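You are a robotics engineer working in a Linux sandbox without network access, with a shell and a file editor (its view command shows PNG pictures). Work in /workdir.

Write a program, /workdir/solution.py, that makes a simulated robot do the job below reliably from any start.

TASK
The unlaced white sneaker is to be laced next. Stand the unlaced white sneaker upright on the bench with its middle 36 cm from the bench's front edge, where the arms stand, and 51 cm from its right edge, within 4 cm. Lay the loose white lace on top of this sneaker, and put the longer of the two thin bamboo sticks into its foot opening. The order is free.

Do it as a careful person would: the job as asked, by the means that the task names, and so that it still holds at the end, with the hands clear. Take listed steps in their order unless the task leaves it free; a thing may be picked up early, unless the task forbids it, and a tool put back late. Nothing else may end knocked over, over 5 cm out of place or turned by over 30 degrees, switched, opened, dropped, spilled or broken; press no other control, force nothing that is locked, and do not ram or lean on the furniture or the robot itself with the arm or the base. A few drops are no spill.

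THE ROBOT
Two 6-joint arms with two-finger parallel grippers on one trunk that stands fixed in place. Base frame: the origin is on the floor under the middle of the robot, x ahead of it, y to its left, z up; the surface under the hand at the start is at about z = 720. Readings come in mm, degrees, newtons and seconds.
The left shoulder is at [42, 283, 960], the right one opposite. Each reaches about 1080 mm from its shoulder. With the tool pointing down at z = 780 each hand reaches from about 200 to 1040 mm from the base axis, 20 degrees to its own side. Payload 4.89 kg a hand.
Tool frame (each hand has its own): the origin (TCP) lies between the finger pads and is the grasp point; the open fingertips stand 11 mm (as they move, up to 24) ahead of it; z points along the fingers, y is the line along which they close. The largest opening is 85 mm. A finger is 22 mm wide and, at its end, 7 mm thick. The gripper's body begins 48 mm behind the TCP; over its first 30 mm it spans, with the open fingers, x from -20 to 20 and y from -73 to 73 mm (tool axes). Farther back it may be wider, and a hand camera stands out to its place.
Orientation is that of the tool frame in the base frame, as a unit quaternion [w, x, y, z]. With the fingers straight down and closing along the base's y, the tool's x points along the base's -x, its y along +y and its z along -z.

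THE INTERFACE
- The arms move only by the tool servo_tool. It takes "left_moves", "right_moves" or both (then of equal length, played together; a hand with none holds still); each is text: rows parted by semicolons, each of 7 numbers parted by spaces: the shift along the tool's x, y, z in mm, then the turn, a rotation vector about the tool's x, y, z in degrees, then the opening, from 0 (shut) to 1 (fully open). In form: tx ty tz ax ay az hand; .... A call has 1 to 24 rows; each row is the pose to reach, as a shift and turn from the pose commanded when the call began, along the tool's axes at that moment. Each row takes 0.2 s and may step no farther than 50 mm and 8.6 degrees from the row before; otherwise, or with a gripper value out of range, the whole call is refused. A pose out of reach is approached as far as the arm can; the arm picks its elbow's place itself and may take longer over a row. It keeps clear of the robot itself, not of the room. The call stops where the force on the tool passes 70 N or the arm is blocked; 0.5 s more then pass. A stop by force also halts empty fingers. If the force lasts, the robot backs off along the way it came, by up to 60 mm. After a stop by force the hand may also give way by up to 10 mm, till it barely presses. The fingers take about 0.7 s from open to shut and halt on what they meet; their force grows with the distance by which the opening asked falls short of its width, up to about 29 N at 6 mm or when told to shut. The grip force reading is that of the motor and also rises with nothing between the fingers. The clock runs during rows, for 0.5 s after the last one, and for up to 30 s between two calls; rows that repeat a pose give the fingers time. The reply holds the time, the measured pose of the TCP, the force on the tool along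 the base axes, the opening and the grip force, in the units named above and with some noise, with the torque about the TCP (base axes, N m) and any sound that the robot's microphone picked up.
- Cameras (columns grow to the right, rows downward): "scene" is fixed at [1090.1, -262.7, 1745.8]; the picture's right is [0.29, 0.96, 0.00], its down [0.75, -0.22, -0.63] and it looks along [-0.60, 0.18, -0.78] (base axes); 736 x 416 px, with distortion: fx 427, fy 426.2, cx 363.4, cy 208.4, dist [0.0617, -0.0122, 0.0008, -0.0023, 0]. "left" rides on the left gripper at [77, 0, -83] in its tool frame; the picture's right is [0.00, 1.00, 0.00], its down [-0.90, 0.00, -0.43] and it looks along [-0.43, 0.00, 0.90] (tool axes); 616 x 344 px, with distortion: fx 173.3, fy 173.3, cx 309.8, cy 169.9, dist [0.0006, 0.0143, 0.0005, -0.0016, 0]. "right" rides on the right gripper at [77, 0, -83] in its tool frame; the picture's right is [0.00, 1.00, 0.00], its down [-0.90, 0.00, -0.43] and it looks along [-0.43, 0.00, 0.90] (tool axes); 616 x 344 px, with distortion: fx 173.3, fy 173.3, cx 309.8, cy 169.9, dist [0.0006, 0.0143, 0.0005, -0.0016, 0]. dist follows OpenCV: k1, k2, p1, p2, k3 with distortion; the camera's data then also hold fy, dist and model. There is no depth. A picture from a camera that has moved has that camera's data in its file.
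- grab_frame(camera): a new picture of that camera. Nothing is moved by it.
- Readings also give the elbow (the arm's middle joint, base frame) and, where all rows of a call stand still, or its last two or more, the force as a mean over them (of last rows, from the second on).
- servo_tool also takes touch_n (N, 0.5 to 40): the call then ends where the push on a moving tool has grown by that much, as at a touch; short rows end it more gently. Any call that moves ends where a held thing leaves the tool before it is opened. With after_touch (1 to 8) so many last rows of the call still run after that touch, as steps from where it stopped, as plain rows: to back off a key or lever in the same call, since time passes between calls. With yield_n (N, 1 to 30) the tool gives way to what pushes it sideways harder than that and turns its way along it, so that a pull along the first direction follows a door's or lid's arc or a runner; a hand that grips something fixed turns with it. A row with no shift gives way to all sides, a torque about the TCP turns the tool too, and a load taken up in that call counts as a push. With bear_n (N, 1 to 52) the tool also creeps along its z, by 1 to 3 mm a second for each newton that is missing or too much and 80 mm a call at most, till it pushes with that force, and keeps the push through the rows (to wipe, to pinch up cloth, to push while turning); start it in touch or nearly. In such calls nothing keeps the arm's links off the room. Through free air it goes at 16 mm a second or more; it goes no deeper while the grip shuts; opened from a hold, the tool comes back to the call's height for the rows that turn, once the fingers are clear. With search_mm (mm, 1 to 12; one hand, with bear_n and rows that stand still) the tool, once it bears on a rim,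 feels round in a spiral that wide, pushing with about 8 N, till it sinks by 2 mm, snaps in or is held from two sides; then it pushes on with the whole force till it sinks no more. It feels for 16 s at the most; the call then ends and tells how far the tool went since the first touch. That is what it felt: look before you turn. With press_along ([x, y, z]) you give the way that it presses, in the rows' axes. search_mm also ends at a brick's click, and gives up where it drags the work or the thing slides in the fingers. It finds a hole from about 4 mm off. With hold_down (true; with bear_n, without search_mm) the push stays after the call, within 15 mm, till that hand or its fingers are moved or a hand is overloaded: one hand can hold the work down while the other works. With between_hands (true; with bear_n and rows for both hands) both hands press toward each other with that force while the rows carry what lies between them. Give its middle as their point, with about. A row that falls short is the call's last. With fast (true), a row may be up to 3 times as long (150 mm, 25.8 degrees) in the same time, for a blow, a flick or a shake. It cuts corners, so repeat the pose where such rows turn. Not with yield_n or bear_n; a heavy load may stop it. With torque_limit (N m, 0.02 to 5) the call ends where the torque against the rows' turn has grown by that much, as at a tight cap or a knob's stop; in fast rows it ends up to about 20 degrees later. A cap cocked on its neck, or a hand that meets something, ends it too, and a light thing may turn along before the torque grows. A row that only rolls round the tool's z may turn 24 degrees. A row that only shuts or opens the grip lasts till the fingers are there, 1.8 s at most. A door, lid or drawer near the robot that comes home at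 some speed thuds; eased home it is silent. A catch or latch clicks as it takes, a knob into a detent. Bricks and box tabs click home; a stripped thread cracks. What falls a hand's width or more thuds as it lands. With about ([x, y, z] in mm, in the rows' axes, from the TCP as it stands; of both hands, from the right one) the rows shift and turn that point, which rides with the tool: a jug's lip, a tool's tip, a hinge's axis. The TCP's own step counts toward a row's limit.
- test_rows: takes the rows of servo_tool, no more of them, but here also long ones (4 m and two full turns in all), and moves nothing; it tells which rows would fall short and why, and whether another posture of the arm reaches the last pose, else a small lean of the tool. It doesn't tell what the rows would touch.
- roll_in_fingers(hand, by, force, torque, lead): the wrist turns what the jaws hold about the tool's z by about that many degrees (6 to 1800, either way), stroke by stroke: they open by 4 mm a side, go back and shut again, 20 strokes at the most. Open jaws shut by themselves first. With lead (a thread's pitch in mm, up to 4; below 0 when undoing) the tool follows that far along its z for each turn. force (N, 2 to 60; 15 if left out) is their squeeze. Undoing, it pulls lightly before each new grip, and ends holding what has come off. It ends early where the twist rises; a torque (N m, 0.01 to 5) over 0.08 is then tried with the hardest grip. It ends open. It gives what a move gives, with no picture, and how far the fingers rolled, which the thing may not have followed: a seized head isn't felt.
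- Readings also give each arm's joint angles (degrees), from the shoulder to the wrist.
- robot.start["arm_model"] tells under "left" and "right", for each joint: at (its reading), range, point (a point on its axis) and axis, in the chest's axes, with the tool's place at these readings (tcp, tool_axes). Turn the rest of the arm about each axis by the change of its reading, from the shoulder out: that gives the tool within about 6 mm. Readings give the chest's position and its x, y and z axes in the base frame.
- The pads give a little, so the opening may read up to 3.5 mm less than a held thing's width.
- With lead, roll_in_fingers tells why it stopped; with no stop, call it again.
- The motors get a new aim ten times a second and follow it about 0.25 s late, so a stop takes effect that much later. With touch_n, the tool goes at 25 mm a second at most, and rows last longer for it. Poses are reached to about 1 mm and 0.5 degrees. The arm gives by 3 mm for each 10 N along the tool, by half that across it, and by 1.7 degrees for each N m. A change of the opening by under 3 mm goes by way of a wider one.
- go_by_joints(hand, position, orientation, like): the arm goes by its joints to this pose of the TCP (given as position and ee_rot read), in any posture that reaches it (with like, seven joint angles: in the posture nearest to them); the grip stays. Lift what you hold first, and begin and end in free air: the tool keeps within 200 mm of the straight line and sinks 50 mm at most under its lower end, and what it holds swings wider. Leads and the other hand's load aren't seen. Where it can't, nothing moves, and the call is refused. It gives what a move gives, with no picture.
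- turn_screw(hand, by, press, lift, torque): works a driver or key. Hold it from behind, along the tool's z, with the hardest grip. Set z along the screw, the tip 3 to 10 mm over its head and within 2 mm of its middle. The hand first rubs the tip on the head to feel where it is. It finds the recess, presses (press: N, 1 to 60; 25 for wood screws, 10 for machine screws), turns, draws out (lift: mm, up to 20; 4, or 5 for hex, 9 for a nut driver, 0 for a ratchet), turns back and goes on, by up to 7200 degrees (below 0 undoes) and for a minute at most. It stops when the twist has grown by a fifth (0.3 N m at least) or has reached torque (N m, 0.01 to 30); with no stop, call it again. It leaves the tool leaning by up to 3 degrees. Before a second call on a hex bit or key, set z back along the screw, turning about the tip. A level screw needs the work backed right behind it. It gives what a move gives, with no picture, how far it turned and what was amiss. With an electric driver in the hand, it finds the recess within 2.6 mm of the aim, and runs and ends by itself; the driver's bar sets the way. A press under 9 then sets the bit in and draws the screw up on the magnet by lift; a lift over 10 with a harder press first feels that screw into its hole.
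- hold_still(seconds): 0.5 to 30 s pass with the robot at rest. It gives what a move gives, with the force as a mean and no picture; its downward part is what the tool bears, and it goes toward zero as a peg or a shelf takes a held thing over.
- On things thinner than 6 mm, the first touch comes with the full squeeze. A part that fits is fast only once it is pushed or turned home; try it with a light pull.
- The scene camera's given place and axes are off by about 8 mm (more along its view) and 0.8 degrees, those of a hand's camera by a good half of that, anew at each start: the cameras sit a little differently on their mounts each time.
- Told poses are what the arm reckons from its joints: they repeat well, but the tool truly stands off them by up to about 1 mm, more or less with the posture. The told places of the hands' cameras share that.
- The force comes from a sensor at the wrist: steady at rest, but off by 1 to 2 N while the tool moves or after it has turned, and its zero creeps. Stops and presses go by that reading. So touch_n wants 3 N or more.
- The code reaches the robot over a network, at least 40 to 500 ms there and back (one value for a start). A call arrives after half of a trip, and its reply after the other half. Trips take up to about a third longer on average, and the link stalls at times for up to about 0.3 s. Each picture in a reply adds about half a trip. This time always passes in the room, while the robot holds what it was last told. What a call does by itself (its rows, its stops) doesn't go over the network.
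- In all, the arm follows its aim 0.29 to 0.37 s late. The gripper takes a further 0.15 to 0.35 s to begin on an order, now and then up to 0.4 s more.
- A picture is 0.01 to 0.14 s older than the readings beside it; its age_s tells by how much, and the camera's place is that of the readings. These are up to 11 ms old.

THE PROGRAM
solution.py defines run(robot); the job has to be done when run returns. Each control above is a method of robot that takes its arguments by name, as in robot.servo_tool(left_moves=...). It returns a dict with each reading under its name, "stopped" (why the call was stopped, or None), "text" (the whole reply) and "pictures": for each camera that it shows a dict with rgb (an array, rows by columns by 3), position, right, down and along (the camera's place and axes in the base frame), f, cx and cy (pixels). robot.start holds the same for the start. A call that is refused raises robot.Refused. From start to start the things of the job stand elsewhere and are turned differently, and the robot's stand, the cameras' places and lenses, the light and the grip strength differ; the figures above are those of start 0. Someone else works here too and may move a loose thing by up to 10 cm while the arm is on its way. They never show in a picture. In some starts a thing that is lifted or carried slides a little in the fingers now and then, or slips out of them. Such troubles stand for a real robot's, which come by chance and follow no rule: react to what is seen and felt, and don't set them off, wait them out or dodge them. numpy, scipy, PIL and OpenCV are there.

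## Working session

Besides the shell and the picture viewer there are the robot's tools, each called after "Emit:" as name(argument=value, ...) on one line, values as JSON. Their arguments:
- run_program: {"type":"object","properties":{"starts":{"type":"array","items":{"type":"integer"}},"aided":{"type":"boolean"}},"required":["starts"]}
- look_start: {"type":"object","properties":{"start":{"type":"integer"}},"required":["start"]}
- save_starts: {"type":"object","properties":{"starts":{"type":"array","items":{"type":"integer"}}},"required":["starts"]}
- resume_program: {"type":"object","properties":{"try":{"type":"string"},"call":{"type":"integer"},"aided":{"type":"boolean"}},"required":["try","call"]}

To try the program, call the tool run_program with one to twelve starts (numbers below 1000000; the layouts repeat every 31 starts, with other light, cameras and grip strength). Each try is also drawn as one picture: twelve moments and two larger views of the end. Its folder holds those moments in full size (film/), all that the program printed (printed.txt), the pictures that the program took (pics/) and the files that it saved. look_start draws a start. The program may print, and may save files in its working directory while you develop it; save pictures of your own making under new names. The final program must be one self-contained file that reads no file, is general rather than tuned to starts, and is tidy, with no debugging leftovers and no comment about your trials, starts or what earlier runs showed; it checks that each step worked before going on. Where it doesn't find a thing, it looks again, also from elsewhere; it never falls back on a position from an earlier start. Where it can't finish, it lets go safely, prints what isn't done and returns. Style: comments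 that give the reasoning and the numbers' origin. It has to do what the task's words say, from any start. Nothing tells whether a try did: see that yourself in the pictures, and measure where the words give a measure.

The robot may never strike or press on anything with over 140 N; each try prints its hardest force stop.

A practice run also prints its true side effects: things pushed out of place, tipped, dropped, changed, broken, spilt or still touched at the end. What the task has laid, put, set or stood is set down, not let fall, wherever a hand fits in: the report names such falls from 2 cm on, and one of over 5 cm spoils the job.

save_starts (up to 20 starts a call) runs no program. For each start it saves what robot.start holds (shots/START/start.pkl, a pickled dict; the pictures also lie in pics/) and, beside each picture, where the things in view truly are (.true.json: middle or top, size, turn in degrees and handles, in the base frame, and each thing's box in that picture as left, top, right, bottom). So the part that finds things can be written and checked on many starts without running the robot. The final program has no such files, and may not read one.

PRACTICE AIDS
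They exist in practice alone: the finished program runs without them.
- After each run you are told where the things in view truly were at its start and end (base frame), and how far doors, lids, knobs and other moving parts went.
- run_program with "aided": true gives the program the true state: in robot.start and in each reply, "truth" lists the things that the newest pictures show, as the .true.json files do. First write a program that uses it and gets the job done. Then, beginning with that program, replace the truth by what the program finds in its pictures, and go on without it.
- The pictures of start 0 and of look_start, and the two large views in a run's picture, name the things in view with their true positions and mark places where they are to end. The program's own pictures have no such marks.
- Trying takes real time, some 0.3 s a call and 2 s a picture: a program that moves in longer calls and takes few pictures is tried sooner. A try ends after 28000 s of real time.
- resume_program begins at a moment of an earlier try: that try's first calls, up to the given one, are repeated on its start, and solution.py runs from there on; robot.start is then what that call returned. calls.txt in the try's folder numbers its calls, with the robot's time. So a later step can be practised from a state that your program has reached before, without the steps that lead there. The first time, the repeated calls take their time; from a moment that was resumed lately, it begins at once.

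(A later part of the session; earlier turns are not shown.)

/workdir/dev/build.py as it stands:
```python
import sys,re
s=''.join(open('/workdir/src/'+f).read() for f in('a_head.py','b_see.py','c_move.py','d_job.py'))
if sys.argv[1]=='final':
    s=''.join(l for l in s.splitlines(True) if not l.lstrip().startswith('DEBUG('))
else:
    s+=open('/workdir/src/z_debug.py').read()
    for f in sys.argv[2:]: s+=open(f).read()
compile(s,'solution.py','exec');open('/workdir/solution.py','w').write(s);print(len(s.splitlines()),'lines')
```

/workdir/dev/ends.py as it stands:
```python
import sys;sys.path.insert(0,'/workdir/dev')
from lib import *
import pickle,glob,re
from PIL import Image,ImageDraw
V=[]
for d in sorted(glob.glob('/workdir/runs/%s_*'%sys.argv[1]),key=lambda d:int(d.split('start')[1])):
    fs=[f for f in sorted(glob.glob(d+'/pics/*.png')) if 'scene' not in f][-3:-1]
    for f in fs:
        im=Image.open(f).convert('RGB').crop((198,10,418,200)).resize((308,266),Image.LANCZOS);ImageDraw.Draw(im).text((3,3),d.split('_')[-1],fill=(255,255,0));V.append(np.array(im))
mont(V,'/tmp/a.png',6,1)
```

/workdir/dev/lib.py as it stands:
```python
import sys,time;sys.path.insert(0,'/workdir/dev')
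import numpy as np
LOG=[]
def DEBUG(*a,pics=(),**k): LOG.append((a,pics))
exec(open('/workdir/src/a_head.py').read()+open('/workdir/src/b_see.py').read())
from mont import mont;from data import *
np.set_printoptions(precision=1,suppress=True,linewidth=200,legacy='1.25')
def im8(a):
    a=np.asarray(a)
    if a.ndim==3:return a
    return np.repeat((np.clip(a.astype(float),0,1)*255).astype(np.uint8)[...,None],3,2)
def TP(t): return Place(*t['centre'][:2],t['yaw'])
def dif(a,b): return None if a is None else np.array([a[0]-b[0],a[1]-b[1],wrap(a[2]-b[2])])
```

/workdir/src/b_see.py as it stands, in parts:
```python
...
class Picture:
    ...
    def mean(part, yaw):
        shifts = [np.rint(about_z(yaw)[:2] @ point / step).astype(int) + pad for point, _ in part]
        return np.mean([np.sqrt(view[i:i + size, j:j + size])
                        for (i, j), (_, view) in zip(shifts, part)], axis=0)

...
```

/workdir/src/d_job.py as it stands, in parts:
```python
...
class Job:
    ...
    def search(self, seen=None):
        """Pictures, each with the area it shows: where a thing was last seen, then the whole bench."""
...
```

Emit:
run_program(starts=[3011,3012,3013,3014,3015,3016,3017,3018,3019,3020,3021,3022])

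```text
start 3011: the program ran to its end; ended at 221 s after 106 calls; force stops 0; side effects: none; picture: runs/056_start3011/film.png
truly, at the start (base frame, mm): unlaced white sneaker middle [458.0, 27.0, 773.0], turned 93.0 degrees; workbench top [585.0, -20.0, 720.0], turned -90.0 degrees; white lace middle [401.0, -257.0, 727.0]; bamboo lacing stick middle [620.0, 125.0, 722.0], turned 65.0 degrees; white sneaker middle [741.0, 245.0, 773.0], turned -54.0 degrees; shoe cleaner spray trigger middle [559.0, -531.0, 900.0], turned to -0.0 degrees (shut 0.0, open 20.0); striped lace middle [729.0, 297.0, 750.0]; black canvas shoe middle [868.0, 60.0, 764.0], turned -6.0 degrees; black canvas shoe middle [807.0, -32.0, 764.0], turned 169.0 degrees; blue palm brush middle [899.0, 232.0, 735.0], turned -65.0 degrees; black lace middle [931.0, 161.0, 742.0]; sponge middle [600.0, -450.0, 736.0]; black lace middle [937.0, 176.0, 730.0]; shoe cleaner spray middle [570.0, -560.0, 832.0], turned -70.0 degrees; brown dusting brush middle [755.0, -385.0, 737.0], turned -2.0 degrees; short bamboo stick middle [957.0, 230.0, 722.0], turned 84.0 degrees
truly, at the end (base frame, mm): unlaced white sneaker middle [575.0, -116.0, 773.0], turned 90.0 degrees; workbench top [585.0, -20.0, 720.0], turned -90.0 degrees; white lace middle [579.0, -90.0, 803.0]; bamboo lacing stick middle [577.0, -185.0, 790.0], turned 90.0 degrees; cream polishing rag middle [772.0, -133.0, 726.0], its own corners [[693.0, -107.0, 723.0], [695.0, -108.0, 729.0], [844.0, -97.0, 729.0], [842.0, -94.0, 723.0]], 55% lying open; black canvas shoe middle [807.0, -32.0, 764.0], turned 169.0 degrees; shoe cleaner spray trigger middle [559.0, -531.0, 900.0], turned to -0.0 degrees (shut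 0.0, open 20.0)
truly, parts that move: shoe cleaner spray trigger turns from 0 (shut) to 20 (open) degrees: -0 at the start, -0 to -0 on the way, -0 at the end
Moving the sneaker.
Putting the stick in.
Laying the lace.
Done: the sneaker stands at its place, with the stick in it and the lace on top.

start 3012: the program ran to its end; ended at 181 s after 106 calls; force stops 0; side effects: none; picture: runs/056_start3012/film.png
truly, at the start (base frame, mm): unlaced white sneaker middle [335.0, 14.0, 773.0], turned -87.0 degrees; workbench top [485.0, -20.0, 720.0], turned -90.0 degrees; white lace middle [301.0, -257.0, 727.0]; bamboo lacing stick middle [520.0, 125.0, 722.0], turned 65.0 degrees; shoe cleaner spray trigger middle [459.0, -531.0, 900.0], turned to -0.0 degrees (shut 0.0, open 20.0); brown dusting brush middle [655.0, -385.0, 737.0], turned -2.0 degrees; sponge middle [500.0, -450.0, 736.0]; shoe cleaner spray middle [470.0, -560.0, 832.0], turned -70.0 degrees; white sneaker middle [641.0, 245.0, 773.0], turned -54.0 degrees; striped lace middle [629.0, 297.0, 750.0]; pale buffing brush middle [595.0, -510.0, 737.0], turned -95.0 degrees; cream polishing rag middle [672.0, -133.0, 726.0], its own corners [[593.0, -107.0, 723.0], [595.0, -108.0, 729.0], [744.0, -97.0, 729.0], [742.0, -94.0, 723.0]], 55% lying open; black polishing brush middle [670.0, -515.0, 737.0], turned -86.0 degrees
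truly, at the end (base frame, mm): unlaced white sneaker middle [480.0, -122.0, 773.0], turned 90.0 degrees; workbench top [485.0, -20.0, 720.0], turned -90.0 degrees; white lace middle [482.0, -94.0, 801.0]; bamboo lacing stick middle [483.0, -195.0, 792.0], turned 90.0 degrees; cream polishing rag middle [672.0, -133.0, 726.0], its own corners [[593.0, -107.0, 723.0], [595.0, -108.0, 729.0], [744.0, -97.0, 729.0], [742.0, -94.0, 723.0]], 55% lying open; black canvas shoe middle [707.0, -32.0, 764.0], turned 169.0 degrees; shoe cleaner spray trigger middle [459.0, -531.0, 900.0], turned to -0.0 degrees (shut 0.0, open 20.0)
truly, parts that move: shoe cleaner spray trigger turns from 0 (shut) to 20 (open) degrees: -0 at the start, -0 to -0 on the way, -0 at the end
Moving the sneaker.
Putting the stick in.
Laying the lace.
Done: the sneaker stands at its place, with the stick in it and the lace on top.

start 3013: the program ran to its end; ended at 192 s after 105 calls; force stops 0; side effects: none; picture: runs/056_start3013/film.png
truly, at the start (base frame, mm): unlaced white sneaker middle [427.0, 24.0, 773.0], turned 90.0 degrees; workbench top [485.0, -20.0, 720.0], turned -90.0 degrees; white lace middle [301.0, -257.0, 727.0]; bamboo lacing stick middle [520.0, 125.0, 722.0], turned 65.0 degrees; shoe cleaner spray trigger middle [460.0, -531.0, 900.0], turned to -0.0 degrees (shut 0.0, open 20.0); brown dusting brush middle [655.0, -385.0, 737.0], turned -2.0 degrees; sponge middle [500.0, -450.0, 736.0]; shoe cleaner spray middle [470.0, -560.0, 832.0], turned -70.0 degrees; pale buffing brush middle [595.0, -510.0, 737.0], turned -95.0 degrees; black polishing brush middle [670.0, -515.0, 737.0], turned -86.0 degrees; white sneaker middle [641.0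, 245.0, 773.0], turned -54.0 degrees; striped lace middle [629.0, 297.0, 750.0]; lid of the black polish middle [765.0, -450.0, 735.0], turned -90.0 degrees; cream polishing rag middle [672.0, -133.0, 726.0], its own corners [[593.0, -107.0, 723.0], [595.0, -108.0, 729.0], [744.0, -96.0, 729.0], [742.0, -94.0, 723.0]], 55% lying open; tin of black polish middle [765.0, -450.0, 730.0], turned -90.0 degrees; lid of the clear polish middle [760.0, -560.0, 735.0], turned -90.0 degrees
truly, at the end (base frame, mm): unlaced white sneaker middle [472.0, -121.0, 773.0], turned 90.0 degrees; workbench top [485.0, -20.0, 720.0], turned -90.0 degrees; white lace middle [480.0, -99.0, 803.0]; bamboo lacing stick middle [476.0, -194.0, 792.0], turned 90.0 degrees; cream polishing rag middle [672.0, -133.0, 726.0], its own corners [[593.0, -107.0, 723.0], [595.0, -108.0, 729.0], [744.0, -96.0, 729.0], [742.0, -94.0, 723.0]], 55% lying open; black canvas shoe middle [707.0, -31.0, 764.0], turned 169.0 degrees; shoe cleaner spray trigger middle [460.0, -531.0, 900.0], turned to -0.0 degrees (shut 0.0, open 20.0)
truly, parts that move: shoe cleaner spray trigger turns from 0 (shut) to 20 (open) degrees: -0 at the start, -0 to -0 on the way, -0 at the end
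Moving the sneaker.
Putting the stick in.
Laying the lace.
Done: the sneaker stands at its place, with the stick in it and the lace on top.

start 3014: the program ran to its end; ended at 217 s after 105 calls; force stops 0; side effects: none; picture: runs/056_start3014/film.png
truly, at the start (base frame, mm): unlaced white sneaker middle [357.0, 151.0, 773.0], turned 93.0 degrees; workbench top [535.0, 30.0, 720.0], turned -90.0 degrees; white lace middle [351.0, -207.0, 727.0]; bamboo lacing stick middle [570.0, 175.0, 722.0], turned 65.0 degrees; cream polishing rag middle [722.0, -83.0, 726.0], its own corners [[643.0, -57.0, 723.0], [645.0, -58.0, 729.0], [794.0, -47.0, 729.0], [792.0, -44.0, 723.0]], 55% lying open; white sneaker middle [691.0, 295.0, 773.0], turned -54.0 degrees; striped lace middle [679.0, 347.0, 750.0]; shoe cleaner spray trigger middle [509.0, -481.0, 900.0], turned to -0.0 degrees (shut 0.0, open 20.0); black canvas shoe middle [757.0, 18.0, 764.0], turned 169.0 degrees
truly, at the end (base frame, mm): unlaced white sneaker middle [531.0, -65.0, 773.0], turned 90.0 degrees; workbench top [535.0, 30.0, 720.0], turned -90.0 degrees; white lace middle [535.0, -40.0, 803.0]; bamboo lacing stick middle [533.0, -138.0, 792.0], turned 90.0 degrees; cream polishing rag middle [722.0, -83.0, 726.0], its own corners [[643.0, -57.0, 723.0], [645.0, -58.0, 729.0], [794.0, -47.0, 729.0], [792.0, -44.0, 723.0]], 55% lying open; black canvas shoe middle [757.0, 18.0, 764.0], turned 169.0 degrees; shoe cleaner spray trigger middle [509.0, -481.0, 900.0], turned to -0.0 degrees (shut 0.0, open 20.0)
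truly, parts that move: shoe cleaner spray trigger turns from 0 (shut) to 20 (open) degrees: -0 at the start, -0 to -0 on the way, -0 at the end
Moving the sneaker.
Putting the stick in.
Laying the lace.
Done: the sneaker stands at its place, with the stick in it and the lace on top.

start 3015: the program ran to its end; ended at 198 s after 105 calls; force stops 0; side effects: none; picture: runs/056_start3015/film.png
truly, at the start (base frame, mm): unlaced white sneaker middle [389.0, 47.0, 773.0], turned 139.0 degrees; workbench top [585.0, -20.0, 720.0], turned -90.0 degrees; white lace middle [401.0, -257.0, 727.0]; bamboo lacing stick middle [620.0, 125.0, 722.0], turned 65.0 degrees; shoe cleaner spray trigger middle [559.0, -531.0, 900.0], turned to -0.0 degrees (shut 0.0, open 20.0); white sneaker middle [741.0, 245.0, 773.0], turned -54.0 degrees; striped lace middle [729.0, 297.0, 750.0]; brown dusting brush middle [755.0, -385.0, 737.0], turned -2.0 degrees; sponge middle [600.0, -450.0, 736.0]; shoe cleaner spray middle [570.0, -560.0, 832.0], turned -70.0 degrees
truly, at the end (base frame, mm): unlaced white sneaker middle [577.0, -122.0, 773.0], turned 90.0 degrees; workbench top [585.0, -20.0, 720.0], turned -90.0 degrees; white lace middle [578.0, -98.0, 803.0]; bamboo lacing stick middle [577.0, -196.0, 793.0], turned 90.0 degrees; cream polishing rag middle [772.0, -133.0, 726.0], its own corners [[693.0, -107.0, 723.0], [695.0, -108.0, 729.0], [844.0, -97.0, 729.0], [842.0, -94.0, 723.0]], 55% lying open; black canvas shoe middle [807.0, -32.0, 764.0], turned 169.0 degrees; shoe cleaner spray trigger middle [559.0, -531.0, 900.0], turned to -0.0 degrees (shut 0.0, open 20.0)
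truly, parts that move: shoe cleaner spray trigger turns from 0 (shut) to 20 (open) degrees: -0 at the start, -0 to -0 on the way, -0 at the end
Moving the sneaker.
Putting the stick in.
Laying the lace.
Done: the sneaker stands at its place, with the stick in it and the lace on top.

start 3016: the program ran to its end; ended at 204 s after 114 calls; force stops 0; side effects: none; picture: runs/056_start3016/film.png
truly, at the start (base frame, mm): unlaced white sneaker middle [344.0, 171.0, 773.0], turned 138.0 degrees; workbench top [535.0, -20.0, 720.0], turned -90.0 degrees; white lace middle [351.0, -257.0, 727.0]; bamboo lacing stick middle [570.0, 125.0, 722.0], turned 65.0 degrees; striped lace middle [679.0, 297.0, 750.0]; white sneaker middle [691.0, 245.0, 773.0], turned -54.0 degrees; beige skate shoe middle [950.0, 425.0, 867.0], turned 19.0 degrees; beige skate shoe middle [930.0, 457.0, 777.0], turned 13.0 degrees; blue palm brush middle [849.0, 232.0, 735.0], turned -65.0 degrees; cream polishing rag middle [722.0, -133.0, 726.0], its own corners [[643.0, -107.0, 723.0], [645.0, -108.0, 729.0], [794.0, -96.0, 729.0], [792.0, -94.0, 723.0]], 55% lying open; orange-heeled running shoe middle [991.0, 338.0, 849.0], turned 11.0 degrees
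truly, at the end (base frame, mm): unlaced white sneaker middle [538.0, -119.0, 773.0], turned 90.0 degrees; workbench top [535.0, -20.0, 720.0], turned -90.0 degrees; white lace middle [539.0, -97.0, 805.0]; bamboo lacing stick middle [539.0, -186.0, 790.0], turned 92.0 degrees; cream polishing rag middle [722.0, -133.0, 726.0], its own corners [[643.0, -107.0, 723.0], [645.0, -108.0, 729.0], [794.0, -96.0, 729.0], [792.0, -94.0, 723.0]], 55% lying open; black canvas shoe middle [757.0, -31.0, 764.0], turned 169.0 degrees; shoe cleaner spray trigger middle [510.0, -531.0, 900.0], turned to -0.0 degrees (shut 0.0, open 20.0)
truly, parts that move: shoe cleaner spray trigger turns from 0 (shut) to 20 (open) degrees: -0 at the start, -0 to -0 on the way, -0 at the end
Moving the sneaker.
Putting the stick in.
Laying the lace.
Done: the sneaker stands at its place, with the stick in it and the lace on top.

start 3017: the program ran to its end; ended at 212 s after 117 calls; force stops 0; side effects: none; picture: runs/056_start3017/film.png
truly, at the start (base frame, mm): unlaced white sneaker middle [322.0, 104.0, 773.0], turned -90.0 degrees; workbench top [635.0, -20.0, 720.0], turned -90.0 degrees; white lace middle [451.0, -257.0, 727.0]; bamboo lacing stick middle [670.0, 125.0, 722.0], turned 65.0 degrees; shoe cleaner spray trigger middle [609.0, -531.0, 900.0], turned to -0.0 degrees (shut 0.0, open 20.0); sponge middle [650.0, -450.0, 736.0]
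truly, at the end (base frame, mm): unlaced white sneaker middle [646.0, -120.0, 773.0], turned 90.0 degrees; white lace middle [645.0, -96.0, 804.0]; bamboo lacing stick middle [647.0, -190.0, 791.0], turned 89.0 degrees; cream polishing rag middle [822.0, -133.0, 726.0], its own corners [[743.0, -107.0, 723.0], [745.0, -108.0, 729.0], [894.0, -97.0, 729.0], [892.0, -94.0, 723.0]], 55% lying open; black canvas shoe middle [857.0, -32.0, 764.0], turned 169.0 degrees; shoe cleaner spray trigger middle [609.0, -531.0, 900.0], turned to -0.0 degrees (shut 0.0, open 20.0)
truly, parts that move: shoe cleaner spray trigger turns from 0 (shut) to 20 (open) degrees: -0 at the start, -0 to -0 on the way, -0 at the end
Moving the sneaker.
Putting the stick in.
Laying the lace.
Done: the sneaker stands at its place, with the stick in it and the lace on top.

start 3018: the program ran to its end; ended at 209 s after 124 calls; force stops 0; side effects: none; picture: runs/056_start3018/film.png
truly, at the start (base frame, mm): unlaced white sneaker middle [318.0, 111.0, 773.0], turned 87.0 degrees; workbench top [485.0, -20.0, 720.0], turned -90.0 degrees; white lace middle [301.0, -257.0, 727.0]; bamboo lacing stick middle [520.0, 125.0, 722.0], turned 65.0 degrees; shoe cleaner spray trigger middle [459.0, -531.0, 900.0], turned to -0.0 degrees (shut 0.0, open 20.0); striped lace middle [629.0, 297.0, 750.0]; white sneaker middle [641.0, 245.0, 773.0], turned -54.0 degrees; brown dusting brush middle [655.0, -385.0, 737.0], turned -2.0 degrees; lid of the black polish middle [765.0, -450.0, 735.0], turned -90.0 degrees; beige skate shoe middle [900.0, 425.0, 867.0], turned 19.0 degrees; tin of black polish middle [765.0, -450.0, 730.0], turned -90.0 degrees; cream polishing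 rag middle [672.0, -133.0, 726.0], its own corners [[593.0, -107.0, 723.0], [595.0, -108.0, 729.0], [744.0, -97.0, 729.0], [742.0, -94.0, 723.0]], 55% lying open; black polishing brush middle [670.0, -515.0, 737.0], turned -86.0 degrees; sponge middle [500.0, -450.0, 736.0]; pale buffing brush middle [595.0, -510.0, 737.0], turned -95.0 degrees; blue palm brush middle [799.0, 232.0, 735.0], turned -65.0 degrees
truly, at the end (base frame, mm): unlaced white sneaker middle [486.0, -116.0, 773.0], turned 92.0 degrees; workbench top [485.0, -20.0, 720.0], turned -90.0 degrees; white lace middle [490.0, -92.0, 803.0]; bamboo lacing stick middle [488.0, -192.0, 793.0], turned 92.0 degrees; cream polishing rag middle [672.0, -133.0, 726.0], its own corners [[593.0, -107.0, 723.0], [595.0, -108.0, 729.0], [744.0, -97.0, 729.0], [742.0, -94.0, 723.0]], 55% lying open; black canvas shoe middle [707.0, -32.0, 764.0], turned 169.0 degrees; shoe cleaner spray trigger middle [459.0, -531.0, 900.0], turned to -0.0 degrees (shut 0.0, open 20.0)
truly, parts that move: shoe cleaner spray trigger turns from 0 (shut) to 20 (open) degrees: -0 at the start, -0 to -0 on the way, -0 at the end
Moving the sneaker.
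It slipped out of the fingers.
Moving the sneaker.
Putting the stick in.
Laying the lace.
Done: the sneaker stands at its place, with the stick in it and the lace on top.

start 3019: the program ran to its end; ended at 317 s after 142 calls; force stops 0; side effects: none; picture: runs/056_start3019/film.png
truly, at the start (base frame, mm): unlaced white sneaker middle [410.0, 218.0, 773.0], turned -135.0 degrees; workbench top [585.0, 30.0, 720.0], turned -90.0 degrees; white lace middle [401.0, -207.0, 727.0]; bamboo lacing stick middle [620.0, 175.0, 722.0], turned 65.0 degrees; striped lace middle [729.0, 347.0, 750.0]; white sneaker middle [741.0, 295.0, 773.0], turned -54.0 degrees; blue palm brush middle [899.0, 282.0, 735.0], turned -65.0 degrees; cream polishing rag middle [772.0, -83.0, 726.0], its own corners [[693.0, -57.0, 723.0], [695.0, -58.0, 729.0], [844.0, -46.0, 729.0], [842.0, -44.0, 723.0]], 55% lying open; beige skate shoe middle [1000.0, 475.0, 867.0], turned 19.0 degrees; shoe cleaner spray trigger middle [560.0, -481.0, 900.0], turned to -0.0 degrees (shut 0.0, open 20.0); black lace middle [931.0, 211.0, 742.0]
truly, at the end (base frame, mm): unlaced white sneaker middle [586.0, -66.0, 773.0], turned 90.0 degrees; white lace middle [587.0, -42.0, 802.0]; bamboo lacing stick middle [588.0, -140.0, 792.0], turned 91.0 degrees; cream polishing rag middle [772.0, -83.0, 726.0], its own corners [[693.0, -57.0, 723.0], [695.0, -58.0, 729.0], [844.0, -46.0, 729.0], [842.0, -44.0, 723.0]], 55% lying open; black canvas shoe middle [807.0, 19.0, 764.0], turned 169.0 degrees; shoe cleaner spray trigger middle [560.0, -481.0, 900.0], turned to -0.0 degrees (shut 0.0, open 20.0)
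truly, parts that move: shoe cleaner spray trigger turns from 0 (shut) to 20 (open) degrees: -0 at the start, -0 to -0 on the way, -0 at the end
Moving the sneaker.
Putting the stick in.
It slipped out of the fingers.
Putting the stick in.
Laying the lace.
Done: the sneaker stands at its place, with the stick in it and the lace on top.

start 3020: the program ran to its end; ended at 289 s after 139 calls; force stops 0; side effects: none; picture: runs/056_start3020/film.png
truly, at the start (base frame, mm): unlaced white sneaker middle [242.0, 34.0, 773.0], turned 87.0 degrees; workbench top [535.0, -20.0, 720.0], turned -90.0 degrees; white lace middle [351.0, -257.0, 727.0]; bamboo lacing stick middle [570.0, 125.0, 722.0], turned 65.0 degrees; shoe cleaner spray trigger middle [509.0, -531.0, 900.0], turned to -0.0 degrees (shut 0.0, open 20.0); brown dusting brush middle [705.0, -385.0, 737.0], turned -2.0 degrees; sponge middle [550.0, -450.0, 736.0]; shoe cleaner spray middle [520.0, -560.0, 832.0], turned -70.0 degrees; pale buffing brush middle [645.0, -510.0, 737.0], turned -95.0 degrees; white sneaker middle [691.0, 245.0, 773.0], turned -54.0 degrees; striped lace middle [679.0, 297.0, 750.0]; cream polishing rag middle [722.0, -133.0, 726.0], its own corners [[643.0, -107.0, 723.0], [645.0, -108.0, 729.0], [794.0, -97.0, 729.0], [792.0, -94.0, 723.0]], 55% lying open; black polishing brush middle [720.0, -515.0, 737.0], turned -86.0 degrees; lid of the black polish middle [815.0, -450.0, 735.0], turned -90.0 degrees
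truly, at the end (base frame, mm): unlaced white sneaker middle [523.0, -114.0, 773.0], turned 90.0 degrees; workbench top [535.0, -20.0, 720.0], turned -90.0 degrees; white lace middle [525.0, -89.0, 802.0]; bamboo lacing stick middle [525.0, -185.0, 791.0], turned 90.0 degrees; cream polishing rag middle [722.0, -133.0, 726.0], its own corners [[643.0, -107.0, 723.0], [645.0, -108.0, 729.0], [794.0, -97.0, 729.0], [792.0, -94.0, 723.0]], 55% lying open; black canvas shoe middle [757.0, -32.0, 764.0], turned 169.0 degrees; shoe cleaner spray trigger middle [509.0, -531.0, 900.0], turned to -0.0 degrees (shut 0.0, open 20.0)
truly, parts that move: shoe cleaner spray trigger turns from 0 (shut) to 20 (open) degrees: -0 at the start, -0 to -0 on the way, -0 at the end
Moving the sneaker.
Moving the sneaker.
Moving the sneaker.
Putting the stick in.
Laying the lace.
Done: the sneaker stands at its place, with the stick in it and the lace on top.

start 3021: the program ran to its end; ended at 362 s after 208 calls; force stops 0; side effects: none; picture: runs/056_start3021/film.png
truly, at the start (base frame, mm): unlaced white sneaker middle [339.0, 28.0, 773.0], turned -139.0 degrees; workbench top [535.0, -20.0, 720.0], turned -90.0 degrees; white lace middle [351.0, -257.0, 727.0]; bamboo lacing stick middle [570.0, 125.0, 722.0], turned 65.0 degrees; white sneaker middle [691.0, 245.0, 773.0], turned -54.0 degrees; shoe cleaner spray trigger middle [509.0, -531.0, 900.0], turned to -0.0 degrees (shut 0.0, open 20.0); striped lace middle [679.0, 297.0, 750.0]; black canvas shoe middle [757.0, -32.0, 764.0], turned 169.0 degrees; black canvas shoe middle [818.0, 60.0, 764.0], turned -6.0 degrees; sponge middle [550.0, -450.0, 736.0]
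truly, at the end (base frame, mm): unlaced white sneaker middle [537.0, -123.0, 773.0], turned 91.0 degrees; workbench top [535.0, -20.0, 720.0], turned -90.0 degrees; white lace middle [541.0, -100.0, 804.0]; bamboo lacing stick middle [539.0, -198.0, 793.0], turned 91.0 degrees; cream polishing rag middle [722.0, -133.0, 726.0], its own corners [[643.0, -107.0, 723.0], [645.0, -108.0, 729.0], [794.0, -97.0, 729.0], [792.0, -94.0, 723.0]], 55% lying open; black canvas shoe middle [757.0, -32.0, 764.0], turned 169.0 degrees; shoe cleaner spray trigger middle [509.0, -531.0, 900.0], turned to -0.0 degrees (shut 0.0, open 20.0)
truly, parts that move: shoe cleaner spray trigger turns from 0 (shut) to 20 (open) degrees: -0 at the start, -0 to -0 on the way, -0 at the end
Moving the sneaker.
Putting the stick in.
It slipped out of the fingers.
Putting the stick in.
It slipped out of the fingers.
Putting the stick in.
It slipped out of the fingers.
Putting the stick in.
Putting the stick in.
It slipped out of the fingers.
Putting the stick in.
Laying the lace.
Done: the sneaker stands at its place, with the stick in it and the lace on top.

start 3022: the program ran to its end; ended at 265 s after 145 calls; force stops 0; side effects: none; picture: runs/056_start3022/film.png
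truly, at the start (base frame, mm): unlaced white sneaker middle [299.0, 78.0, 773.0], turned 46.0 degrees; workbench top [535.0, -20.0, 720.0], turned -90.0 degrees; white lace middle [351.0, -257.0, 727.0]; bamboo lacing stick middle [570.0, 125.0, 722.0], turned 65.0 degrees; shoe cleaner spray trigger middle [510.0, -531.0, 900.0], turned to -0.0 degrees (shut 0.0, open 20.0); sponge middle [550.0, -450.0, 736.0]; striped lace middle [679.0, 297.0, 750.0]; white sneaker middle [691.0, 245.0, 773.0], turned -54.0 degrees; shoe cleaner spray middle [520.0, -560.0, 832.0], turned -70.0 degrees; brown dusting brush middle [705.0, -385.0, 737.0], turned -2.0 degrees; cream polishing rag middle [722.0, -133.0, 726.0], its own corners [[643.0, -107.0, 723.0], [645.0, -108.0, 729.0], [794.0, -96.0, 729.0], [792.0, -94.0, 723.0]], 55% lying open; pale buffing brush middle [645.0, -510.0, 737.0], turned -95.0 degrees; beige skate shoe middle [950.0, 425.0, 867.0], turned 19.0 degrees
truly, at the end (base frame, mm): unlaced white sneaker middle [529.0, -115.0, 773.0], turned 89.0 degrees; workbench top [535.0, -20.0, 720.0], turned -90.0 degrees; white lace middle [533.0, -89.0, 802.0]; bamboo lacing stick middle [530.0, -188.0, 792.0], turned 90.0 degrees; cream polishing rag middle [722.0, -133.0, 726.0], its own corners [[643.0, -107.0, 723.0], [645.0, -108.0, 729.0], [794.0, -96.0, 729.0], [792.0, -94.0, 723.0]], 55% lying open; black canvas shoe middle [757.0, -31.0, 764.0], turned 169.0 degrees; shoe cleaner spray trigger middle [510.0, -531.0, 900.0], turned to -0.0 degrees (shut 0.0, open 20.0)
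truly, parts that move: shoe cleaner spray trigger turns from 0 (shut) to 20 (open) degrees: -0 at the start, -0 to -0 on the way, -0 at the end
Moving the sneaker.
Putting the stick in.
It slipped out of the fingers.
Putting the stick in.
It slipped out of the fingers.
Putting the stick in.
Laying the lace.
Done: the sneaker stands at its place, with the stick in it and the lace on top.
```

```bash
cd /workdir; ls runs/056_start3021 runs/056_start3021/pics | head -80 | tr '\n' ' '; echo; sed -n 1,5p runs/056_start3021/calls.txt | cut -c1-300; grep -n -i "left the\|stopp" runs/056_start302[12]/calls.txt runs/056_start3019/calls.txt | cut -c1-200 | head -30
```

```text
runs/056_start3021: calls.txt film film.png pics printed.txt solution.py  runs/056_start3021/pics: 000_left.json 000_left.png 000_right.json 000_right.png 000_scene.json 000_scene.png 005_right.json 005_right.png 007_right.json 007_right.png 010_right.json 010_right.png 012_right.json 012_right.png 015_right.json 015_right.png 017_right.json 017_right.png 022_right.json 022_right.png 040_right.json 040_right.png 043_right.json 043_right.png 045_right.json 045_right.png 048_right.json 048_right.png 052_right.json 052_right.png 066_right.json 066_right.png 068_right.json 068_right.png 071_right.json 071_right.png 073_right.json 073_right.png 078_right.json 078_right.png 090_right.json 090_right.png 093_right.json 093_right.png 095_right.json 095_right.png 097_right.json 097_right.png 102_right.json 102_right.png 113_right.json 113_right.png 118_right.json 118_right.png 120_right.json 120_right.png 123_right.json 123_right.png 125_right.json 125_right.png 129_right.json 129_right.png 140_right.json 140_right.png 142_right.json 142_right.png 145_right.json 145_right.png 147_right.json 147_right.png 151_right.json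 
1 1.1 s servo_tool
2 4.7 s servo_tool
3 8.0 s servo_tool
4 8.1 s grab_frame
5 9.8 s servo_tool
```

View /workdir/runs/056_start3021/film.png

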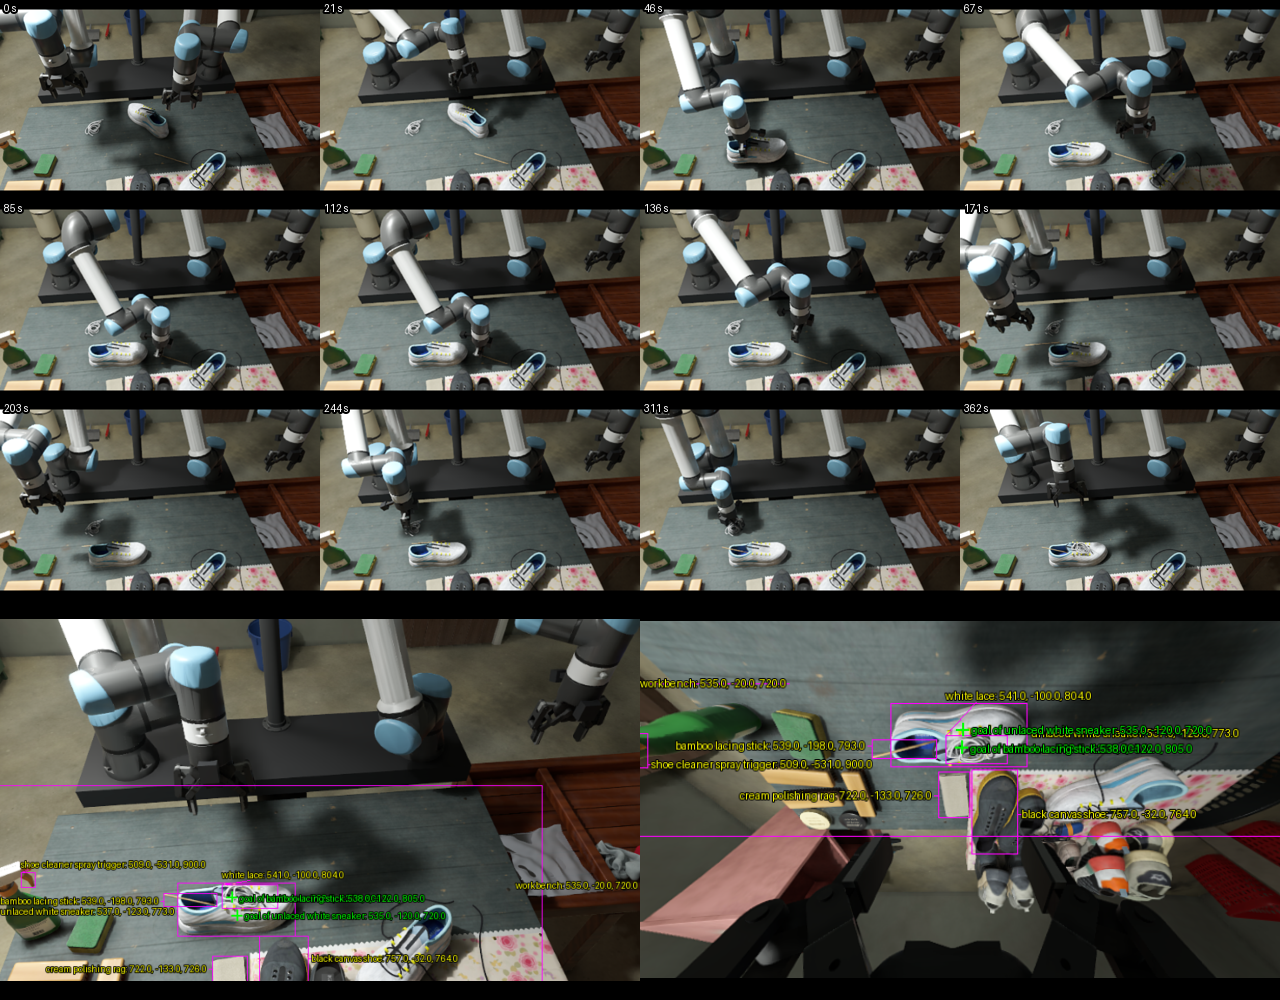

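```bash
cd /workdir; python3 dev/ends.py 056; cp /tmp/a.png /tmp/ends056.png; python3 dev/build.py dev
```

```text
1245 lines
```

Emit:
run_program(starts=[3021,3022], aided=true)

```text
start 3021: the program ran to its end; ended at 340 s after 199 calls; force stops 0; side effects: none; picture: runs/057_start3021/film.png
truly, at the start (base frame, mm): unlaced white sneaker middle [339.0, 28.0, 773.0], turned -139.0 degrees; workbench top [535.0, -20.0, 720.0], turned -90.0 degrees; white lace middle [351.0, -257.0, 727.0]; bamboo lacing stick middle [570.0, 125.0, 722.0], turned 65.0 degrees; white sneaker middle [691.0, 245.0, 773.0], turned -54.0 degrees; shoe cleaner spray trigger middle [509.0, -531.0, 900.0], turned to -0.0 degrees (shut 0.0, open 20.0); striped lace middle [679.0, 297.0, 750.0]; black canvas shoe middle [757.0, -32.0, 764.0], turned 169.0 degrees; black canvas shoe middle [818.0, 60.0, 764.0], turned -6.0 degrees; sponge middle [550.0, -450.0, 736.0]
truly, at the end (base frame, mm): unlaced white sneaker middle [536.0, -124.0, 773.0], turned 91.0 degrees; workbench top [535.0, -20.0, 720.0], turned -90.0 degrees; white lace middle [533.0, -109.0, 802.0]; bamboo lacing stick middle [538.0, -197.0, 792.0], turned 91.0 degrees; cream polishing rag middle [722.0, -133.0, 726.0], its own corners [[643.0, -107.0, 723.0], [645.0, -108.0, 729.0], [794.0, -97.0, 729.0], [792.0, -94.0, 723.0]], 55% lying open; black canvas shoe middle [757.0, -32.0, 764.0], turned 169.0 degrees; shoe cleaner spray trigger middle [509.0, -531.0, 900.0], turned to -0.0 degrees (shut 0.0, open 20.0)
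truly, parts that move: shoe cleaner spray trigger turns from 0 (shut) to 20 (open) degrees: -0 at the start, -0 to -0 on the way, -0 at the end
Moving the sneaker.
Moving the sneaker.
Putting the stick in.
It slipped out of the fingers.
Putting the stick in.
It slipped out of the fingers.
Putting the stick in.
It slipped out of the fingers.
Putting the stick in.
Laying the lace.
Done: the sneaker stands at its place, with the stick in it and the lace on top.
rounds 8

start 3022: the program ran to its end; ended at 227 s after 125 calls; force stops 0; side effects: none; picture: runs/057_start3022/film.png
truly, at the start (base frame, mm): unlaced white sneaker middle [299.0, 78.0, 773.0], turned 46.0 degrees; workbench top [535.0, -20.0, 720.0], turned -90.0 degrees; white lace middle [351.0, -257.0, 727.0]; bamboo lacing stick middle [570.0, 125.0, 722.0], turned 65.0 degrees; shoe cleaner spray trigger middle [510.0, -531.0, 900.0], turned to -0.0 degrees (shut 0.0, open 20.0); sponge middle [550.0, -450.0, 736.0]; striped lace middle [679.0, 297.0, 750.0]; white sneaker middle [691.0, 245.0, 773.0], turned -54.0 degrees; shoe cleaner spray middle [520.0, -560.0, 832.0], turned -70.0 degrees; brown dusting brush middle [705.0, -385.0, 737.0], turned -2.0 degrees; cream polishing rag middle [722.0, -133.0, 726.0], its own corners [[643.0, -107.0, 723.0], [645.0, -108.0, 729.0], [794.0, -96.0, 729.0], [792.0, -94.0, 723.0]], 55% lying open; pale buffing brush middle [645.0, -510.0, 737.0], turned -95.0 degrees; beige skate shoe middle [950.0, 425.0, 867.0], turned 19.0 degrees
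truly, at the end (base frame, mm): unlaced white sneaker middle [528.0, -116.0, 773.0], turned 89.0 degrees; workbench top [535.0, -20.0, 720.0], turned -90.0 degrees; white lace middle [530.0, -90.0, 802.0]; bamboo lacing stick middle [530.0, -188.0, 792.0], turned 90.0 degrees; cream polishing rag middle [722.0, -133.0, 726.0], its own corners [[643.0, -107.0, 723.0], [645.0, -108.0, 729.0], [794.0, -96.0, 729.0], [792.0, -94.0, 723.0]], 55% lying open; black canvas shoe middle [757.0, -31.0, 764.0], turned 169.0 degrees; shoe cleaner spray trigger middle [510.0, -531.0, 900.0], turned to -0.0 degrees (shut 0.0, open 20.0)
truly, parts that move: shoe cleaner spray trigger turns from 0 (shut) to 20 (open) degrees: -0 at the start, -0 to -0 on the way, -0 at the end
Moving the sneaker.
Putting the stick in.
It slipped out of the fingers.
Putting the stick in.
Laying the lace.
Done: the sneaker stands at its place, with the stick in it and the lace on top.
rounds 5
```

View /tmp/ends056.png

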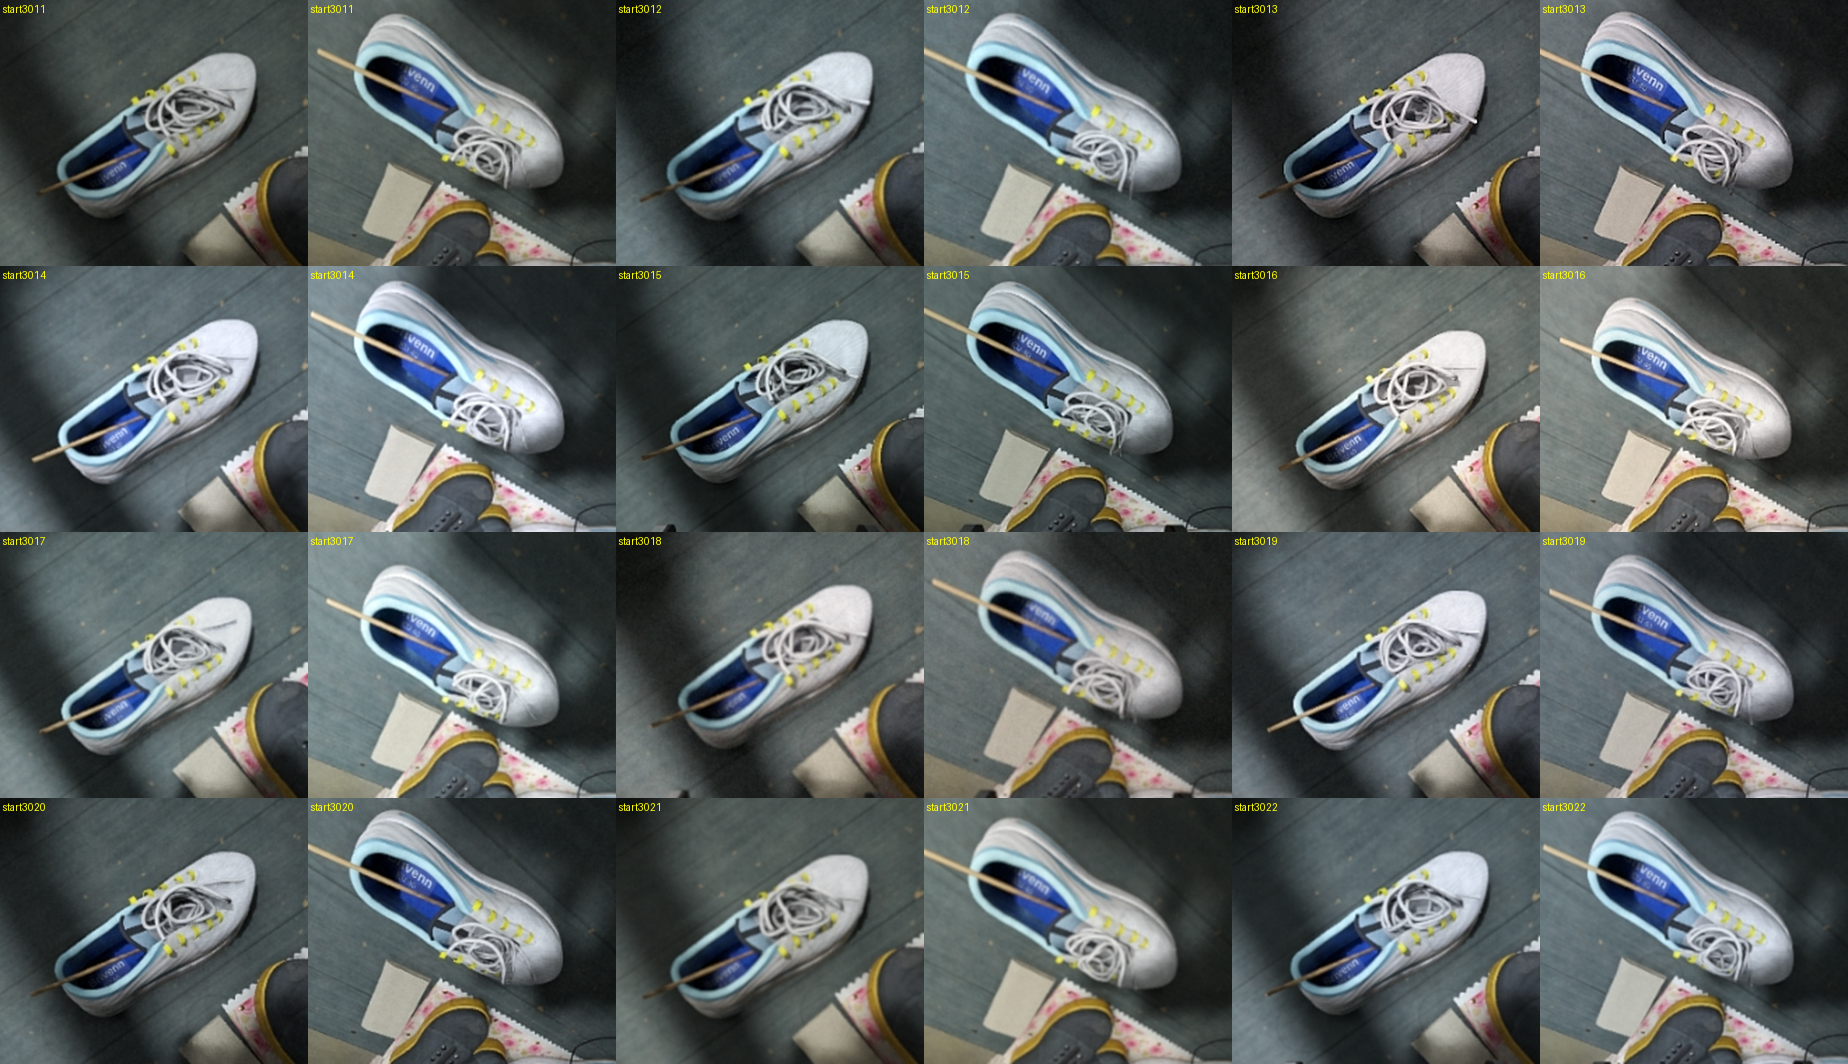

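```bash
cd /workdir; for r in 057_start3021 057_start3022; do echo == $r; grep -v "^cand\|^loops\|^lace\|^line\|PIC\|^IN\|^MEASURE\|^ON" runs/$r/log.txt | grep -B6 -A1 "left the tool" | cut -c1-200; done
```

```text
== 057_start3021
GRIP -0.428 39.789 [546.3  74.6 744. ] 64.647 0.0
  r t91.6 [546.2  74.4 864. ] y65 p0 w20.9 F[ 2.4  6.  -2.5] 
  r t97.0 [546.4  74.7 751.5] y64 p-0 w20.9 F[ 0.1 -0.2  0.7] 
  r t99.4 [546.2  74.7 743.7] y64 p-0 w20.9 F[0.  0.1 0.7] stopped in row 9 (right hand): the force on the tool changed by as much as was asked; the commanded pose now l
  r t100.6 [546.3  74.8 743.7] y65 p0 w20.9 F[-0.4 -0.2  0.8] stopped in row 3 (right hand): the force on the tool changed by as much as was asked; the commanded pose now l
  r t102.5 [546.2  74.8 743.9] y65 p0 w3.6 F[ 0.6 -0.1  0.5] 
  r t104.5 [546.4  75.1 815.5] y65 p-0 w0.0 F[ 0.1 -0.5 -0.3] stopped in row 7 (right hand): the held thing left the tool; the commanded pose is now the measured one
  r t106.2 [546.1  74.8 909.8] y65 p-0 w0.0 F[-0.1  0.2 -0.8] 
--
GRIP -0.441 39.819 [545.7  74.6 744. ] 63.807 0.0
  r t124.8 [545.1  73.7 864.1] y64 p0 w20.9 F[ 0.5 -0.1 -0.2] 
  r t130.2 [545.9  75.5 751.6] y64 p0 w20.9 F[-0.4 -0.3 -0.1] 
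  r t132.4 [546.3  74.4 743.8] y64 p0 w20.9 F[-0.1  0.   0.2] stopped in row 8 (right hand): the force on the tool changed by as much as was asked; the commanded pose now l
  r t133.6 [546.3  74.4 743.8] y64 p0 w20.9 F[-0.2  0.   1. ] stopped in row 3 (right hand): the force on the tool changed by as much as was asked; the commanded pose now l
  r t135.6 [546.2  74.4 743.9] y64 p0 w3.6 F[-0.2  0.5  0.5] 
  r t138.3 [545.9  74.5 867.1] y64 p0 w0.0 F[ 0.2 -0.1  0.1] stopped in row 11 (right hand): the held thing left the tool; the commanded pose is now the measured one
  r t139.6 [545.8  74.8 910.3] y64 p-0 w0.0 F[ 0.6 -0.3 -0.6] 
--
  r t169.3 [544.5  72.8 743.9] y64 p0 w3.6 F[ 0.4 -0.3  0.6] 
  r t172.6 [544.   72.8 909.9] y64 p0 w3.6 F[ 0.4 -0.4 -0.2] 
  r t175.4 [417.5 -62.5 926.2] y90 p-0 w3.6 F[ 0.8  0.6 -0.3] 
TRACK Place(x=538.230, y=-126.433, yaw=90.478)
  r t179.1 [ 420.3 -315.7  949.3] y91 p40 w3.6 F[ 0.9  0.6 -0.8] 
  r t181.3 [ 539.5 -314.4  948.5] y91 p40 w3.6 F[ 1.4  0.1 -0.6] 
  r t183.7 [ 539.4 -287.   920.9] y91 p40 w0.0 F[ 0.4  0.4 -0.2] stopped in row 9 (right hand): the held thing left the tool; the commanded pose is now the measured one
  r t188.4 [ 540.4 -222.5  853.6] y91 p40 w0.0 F[-0.1 -0.3  0.4] 
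== 057_start3022
GRIP -0.414 36.795 [546.4  74.8 744. ] 65.536 0.0
  r t74.7 [546.3  74.9 864.7] y66 p-0 w20.7 F[ 1.3 -1.1 -0.3] 
  r t80.2 [546.4  74.3 751.6] y66 p0 w20.7 F[-1.   0.7 -1.1] 
  r t82.6 [546.2  74.5 743.8] y66 p-0 w20.7 F[ 1.1 -0.3  1.8] stopped in row 9 (right hand): the force on the tool changed by as much as was asked; the commanded pose now l
  r t84.0 [546.3  74.5 743.9] y66 p-0 w20.7 F[ 0.4  1.4 -0.6] stopped in row 3 (right hand): the force on the tool changed by as much as was asked; the commanded pose now l
  r t86.0 [546.2  74.5 743.9] y66 p-0 w3.6 F[-0.4  0.8 -0.3] 
  r t88.5 [546.7  74.7 839. ] y66 p-0 w0.0 F[-0.1  0.4 -1. ] stopped in row 9 (right hand): the held thing left the tool; the commanded pose is now the measured one
  r t90.1 [545.8  74.3 910.4] y66 p-0 w0.0 F[-0.5  0.  -1.4] 
```

```bash
cd /workdir; python3 - <<'E'
import glob,re,collections
# all stick pinches in logged runs: width after shut, and whether a slip followed before release
rows=[]
for d in sorted(glob.glob('runs/0[3-5]*_start*')):
    try:L=[l for l in open(d+'/log.txt') if re.match(r'  [rl] t',l)]
    except: continue
    i=1;seq=[]
    while i<len(L):
        w=float(re.search(r' w(-?[\d.]+)',L[i])[1]);w0=float(re.search(r' w(-?[\d.]+)',L[i-1])[1])
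        if 18<w0<24 and 1.5<w<7:
            j=i+1;slip=None
            while j<len(L):
                wj=float(re.search(r' w(-?[\d.]+)',L[j])[1])
                if 'left the tool' in L[j] or wj<1.5: slip=(j-i,round(float(re.search(r'\[(.*?)\]',L[j])[1].split()[2])));break
                if wj>10:break
                j+=1
            F=float(re.search(r'F\[(.*?)\]',L[i])[1].split()[2])
            seq.append((w,F,slip));i=j
        i+=1
    if any(s[2] for s in seq):print(d[5:],seq)
    rows.append(seq)
print(len(rows),collections.Counter(sum(bool(s[2]) for s in q) for q in rows))
import numpy as np
ok=np.array([s[:2] for q in rows for s in q if not s[2]]);bad=np.array([s[:2] for q in rows for s in q if s[2]])
print(ok.mean(0),ok.std(0),bad.mean(0),bad.std(0))
E
```

```text
032_start60 [(3.6, 0.3, (1, 859)), (3.6, 0.2, None)]
038_start186 [(3.6, -0.1, (1, 823)), (3.6, 0.2, None)]
038_start192 [(3.6, 0.5, (2, 924)), (3.6, 0.4, (1, 856)), (3.6, -0.1, None)]
039_start198 [(3.6, -0.3, (2, 928)), (3.6, 0.3, None)]
039_start202 [(3.6, 0.4, (2, 928)), (3.6, 0.5, None)]
048_start2000 [(3.6, 0.2, (1, 838)), (3.6, 0.2, None)]
048_start2005 [(3.6, -0.1, (2, 926)), (3.6, 0.8, (2, 928)), (3.6, 0.4, (1, 823)), (3.6, 0.3, None)]
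048_start2006 [(3.5, 0.6, (1, 816)), (3.5, 0.1, (1, 827)), (3.5, 0.1, (1, 840)), (3.5, 0.2, None)]
049_start2020 [(3.5, 0.6, (1, 865)), (3.5, -0.2, None)]
049_start2021 [(3.6, 0.6, (1, 826)), (3.6, -0.1, None)]
049_start2043 [(3.7, 0.2, (1, 825)), (3.7, -0.1, None)]
057_start3021 [(3.6, 0.5, (1, 816)), (3.6, 0.5, (1, 867)), (3.6, 0.6, (5, 921)), (3.6, 0.6, None)]
057_start3022 [(3.6, -0.3, (1, 839)), (3.6, 0.6, None)]
92 Counter({0: 79, 1: 9, 3: 3, 2: 1})
[3.59487179 0.25897436] [0.06582306 0.33375713] [3.585 0.3  ] [0.04769696 0.3082207 ]
```

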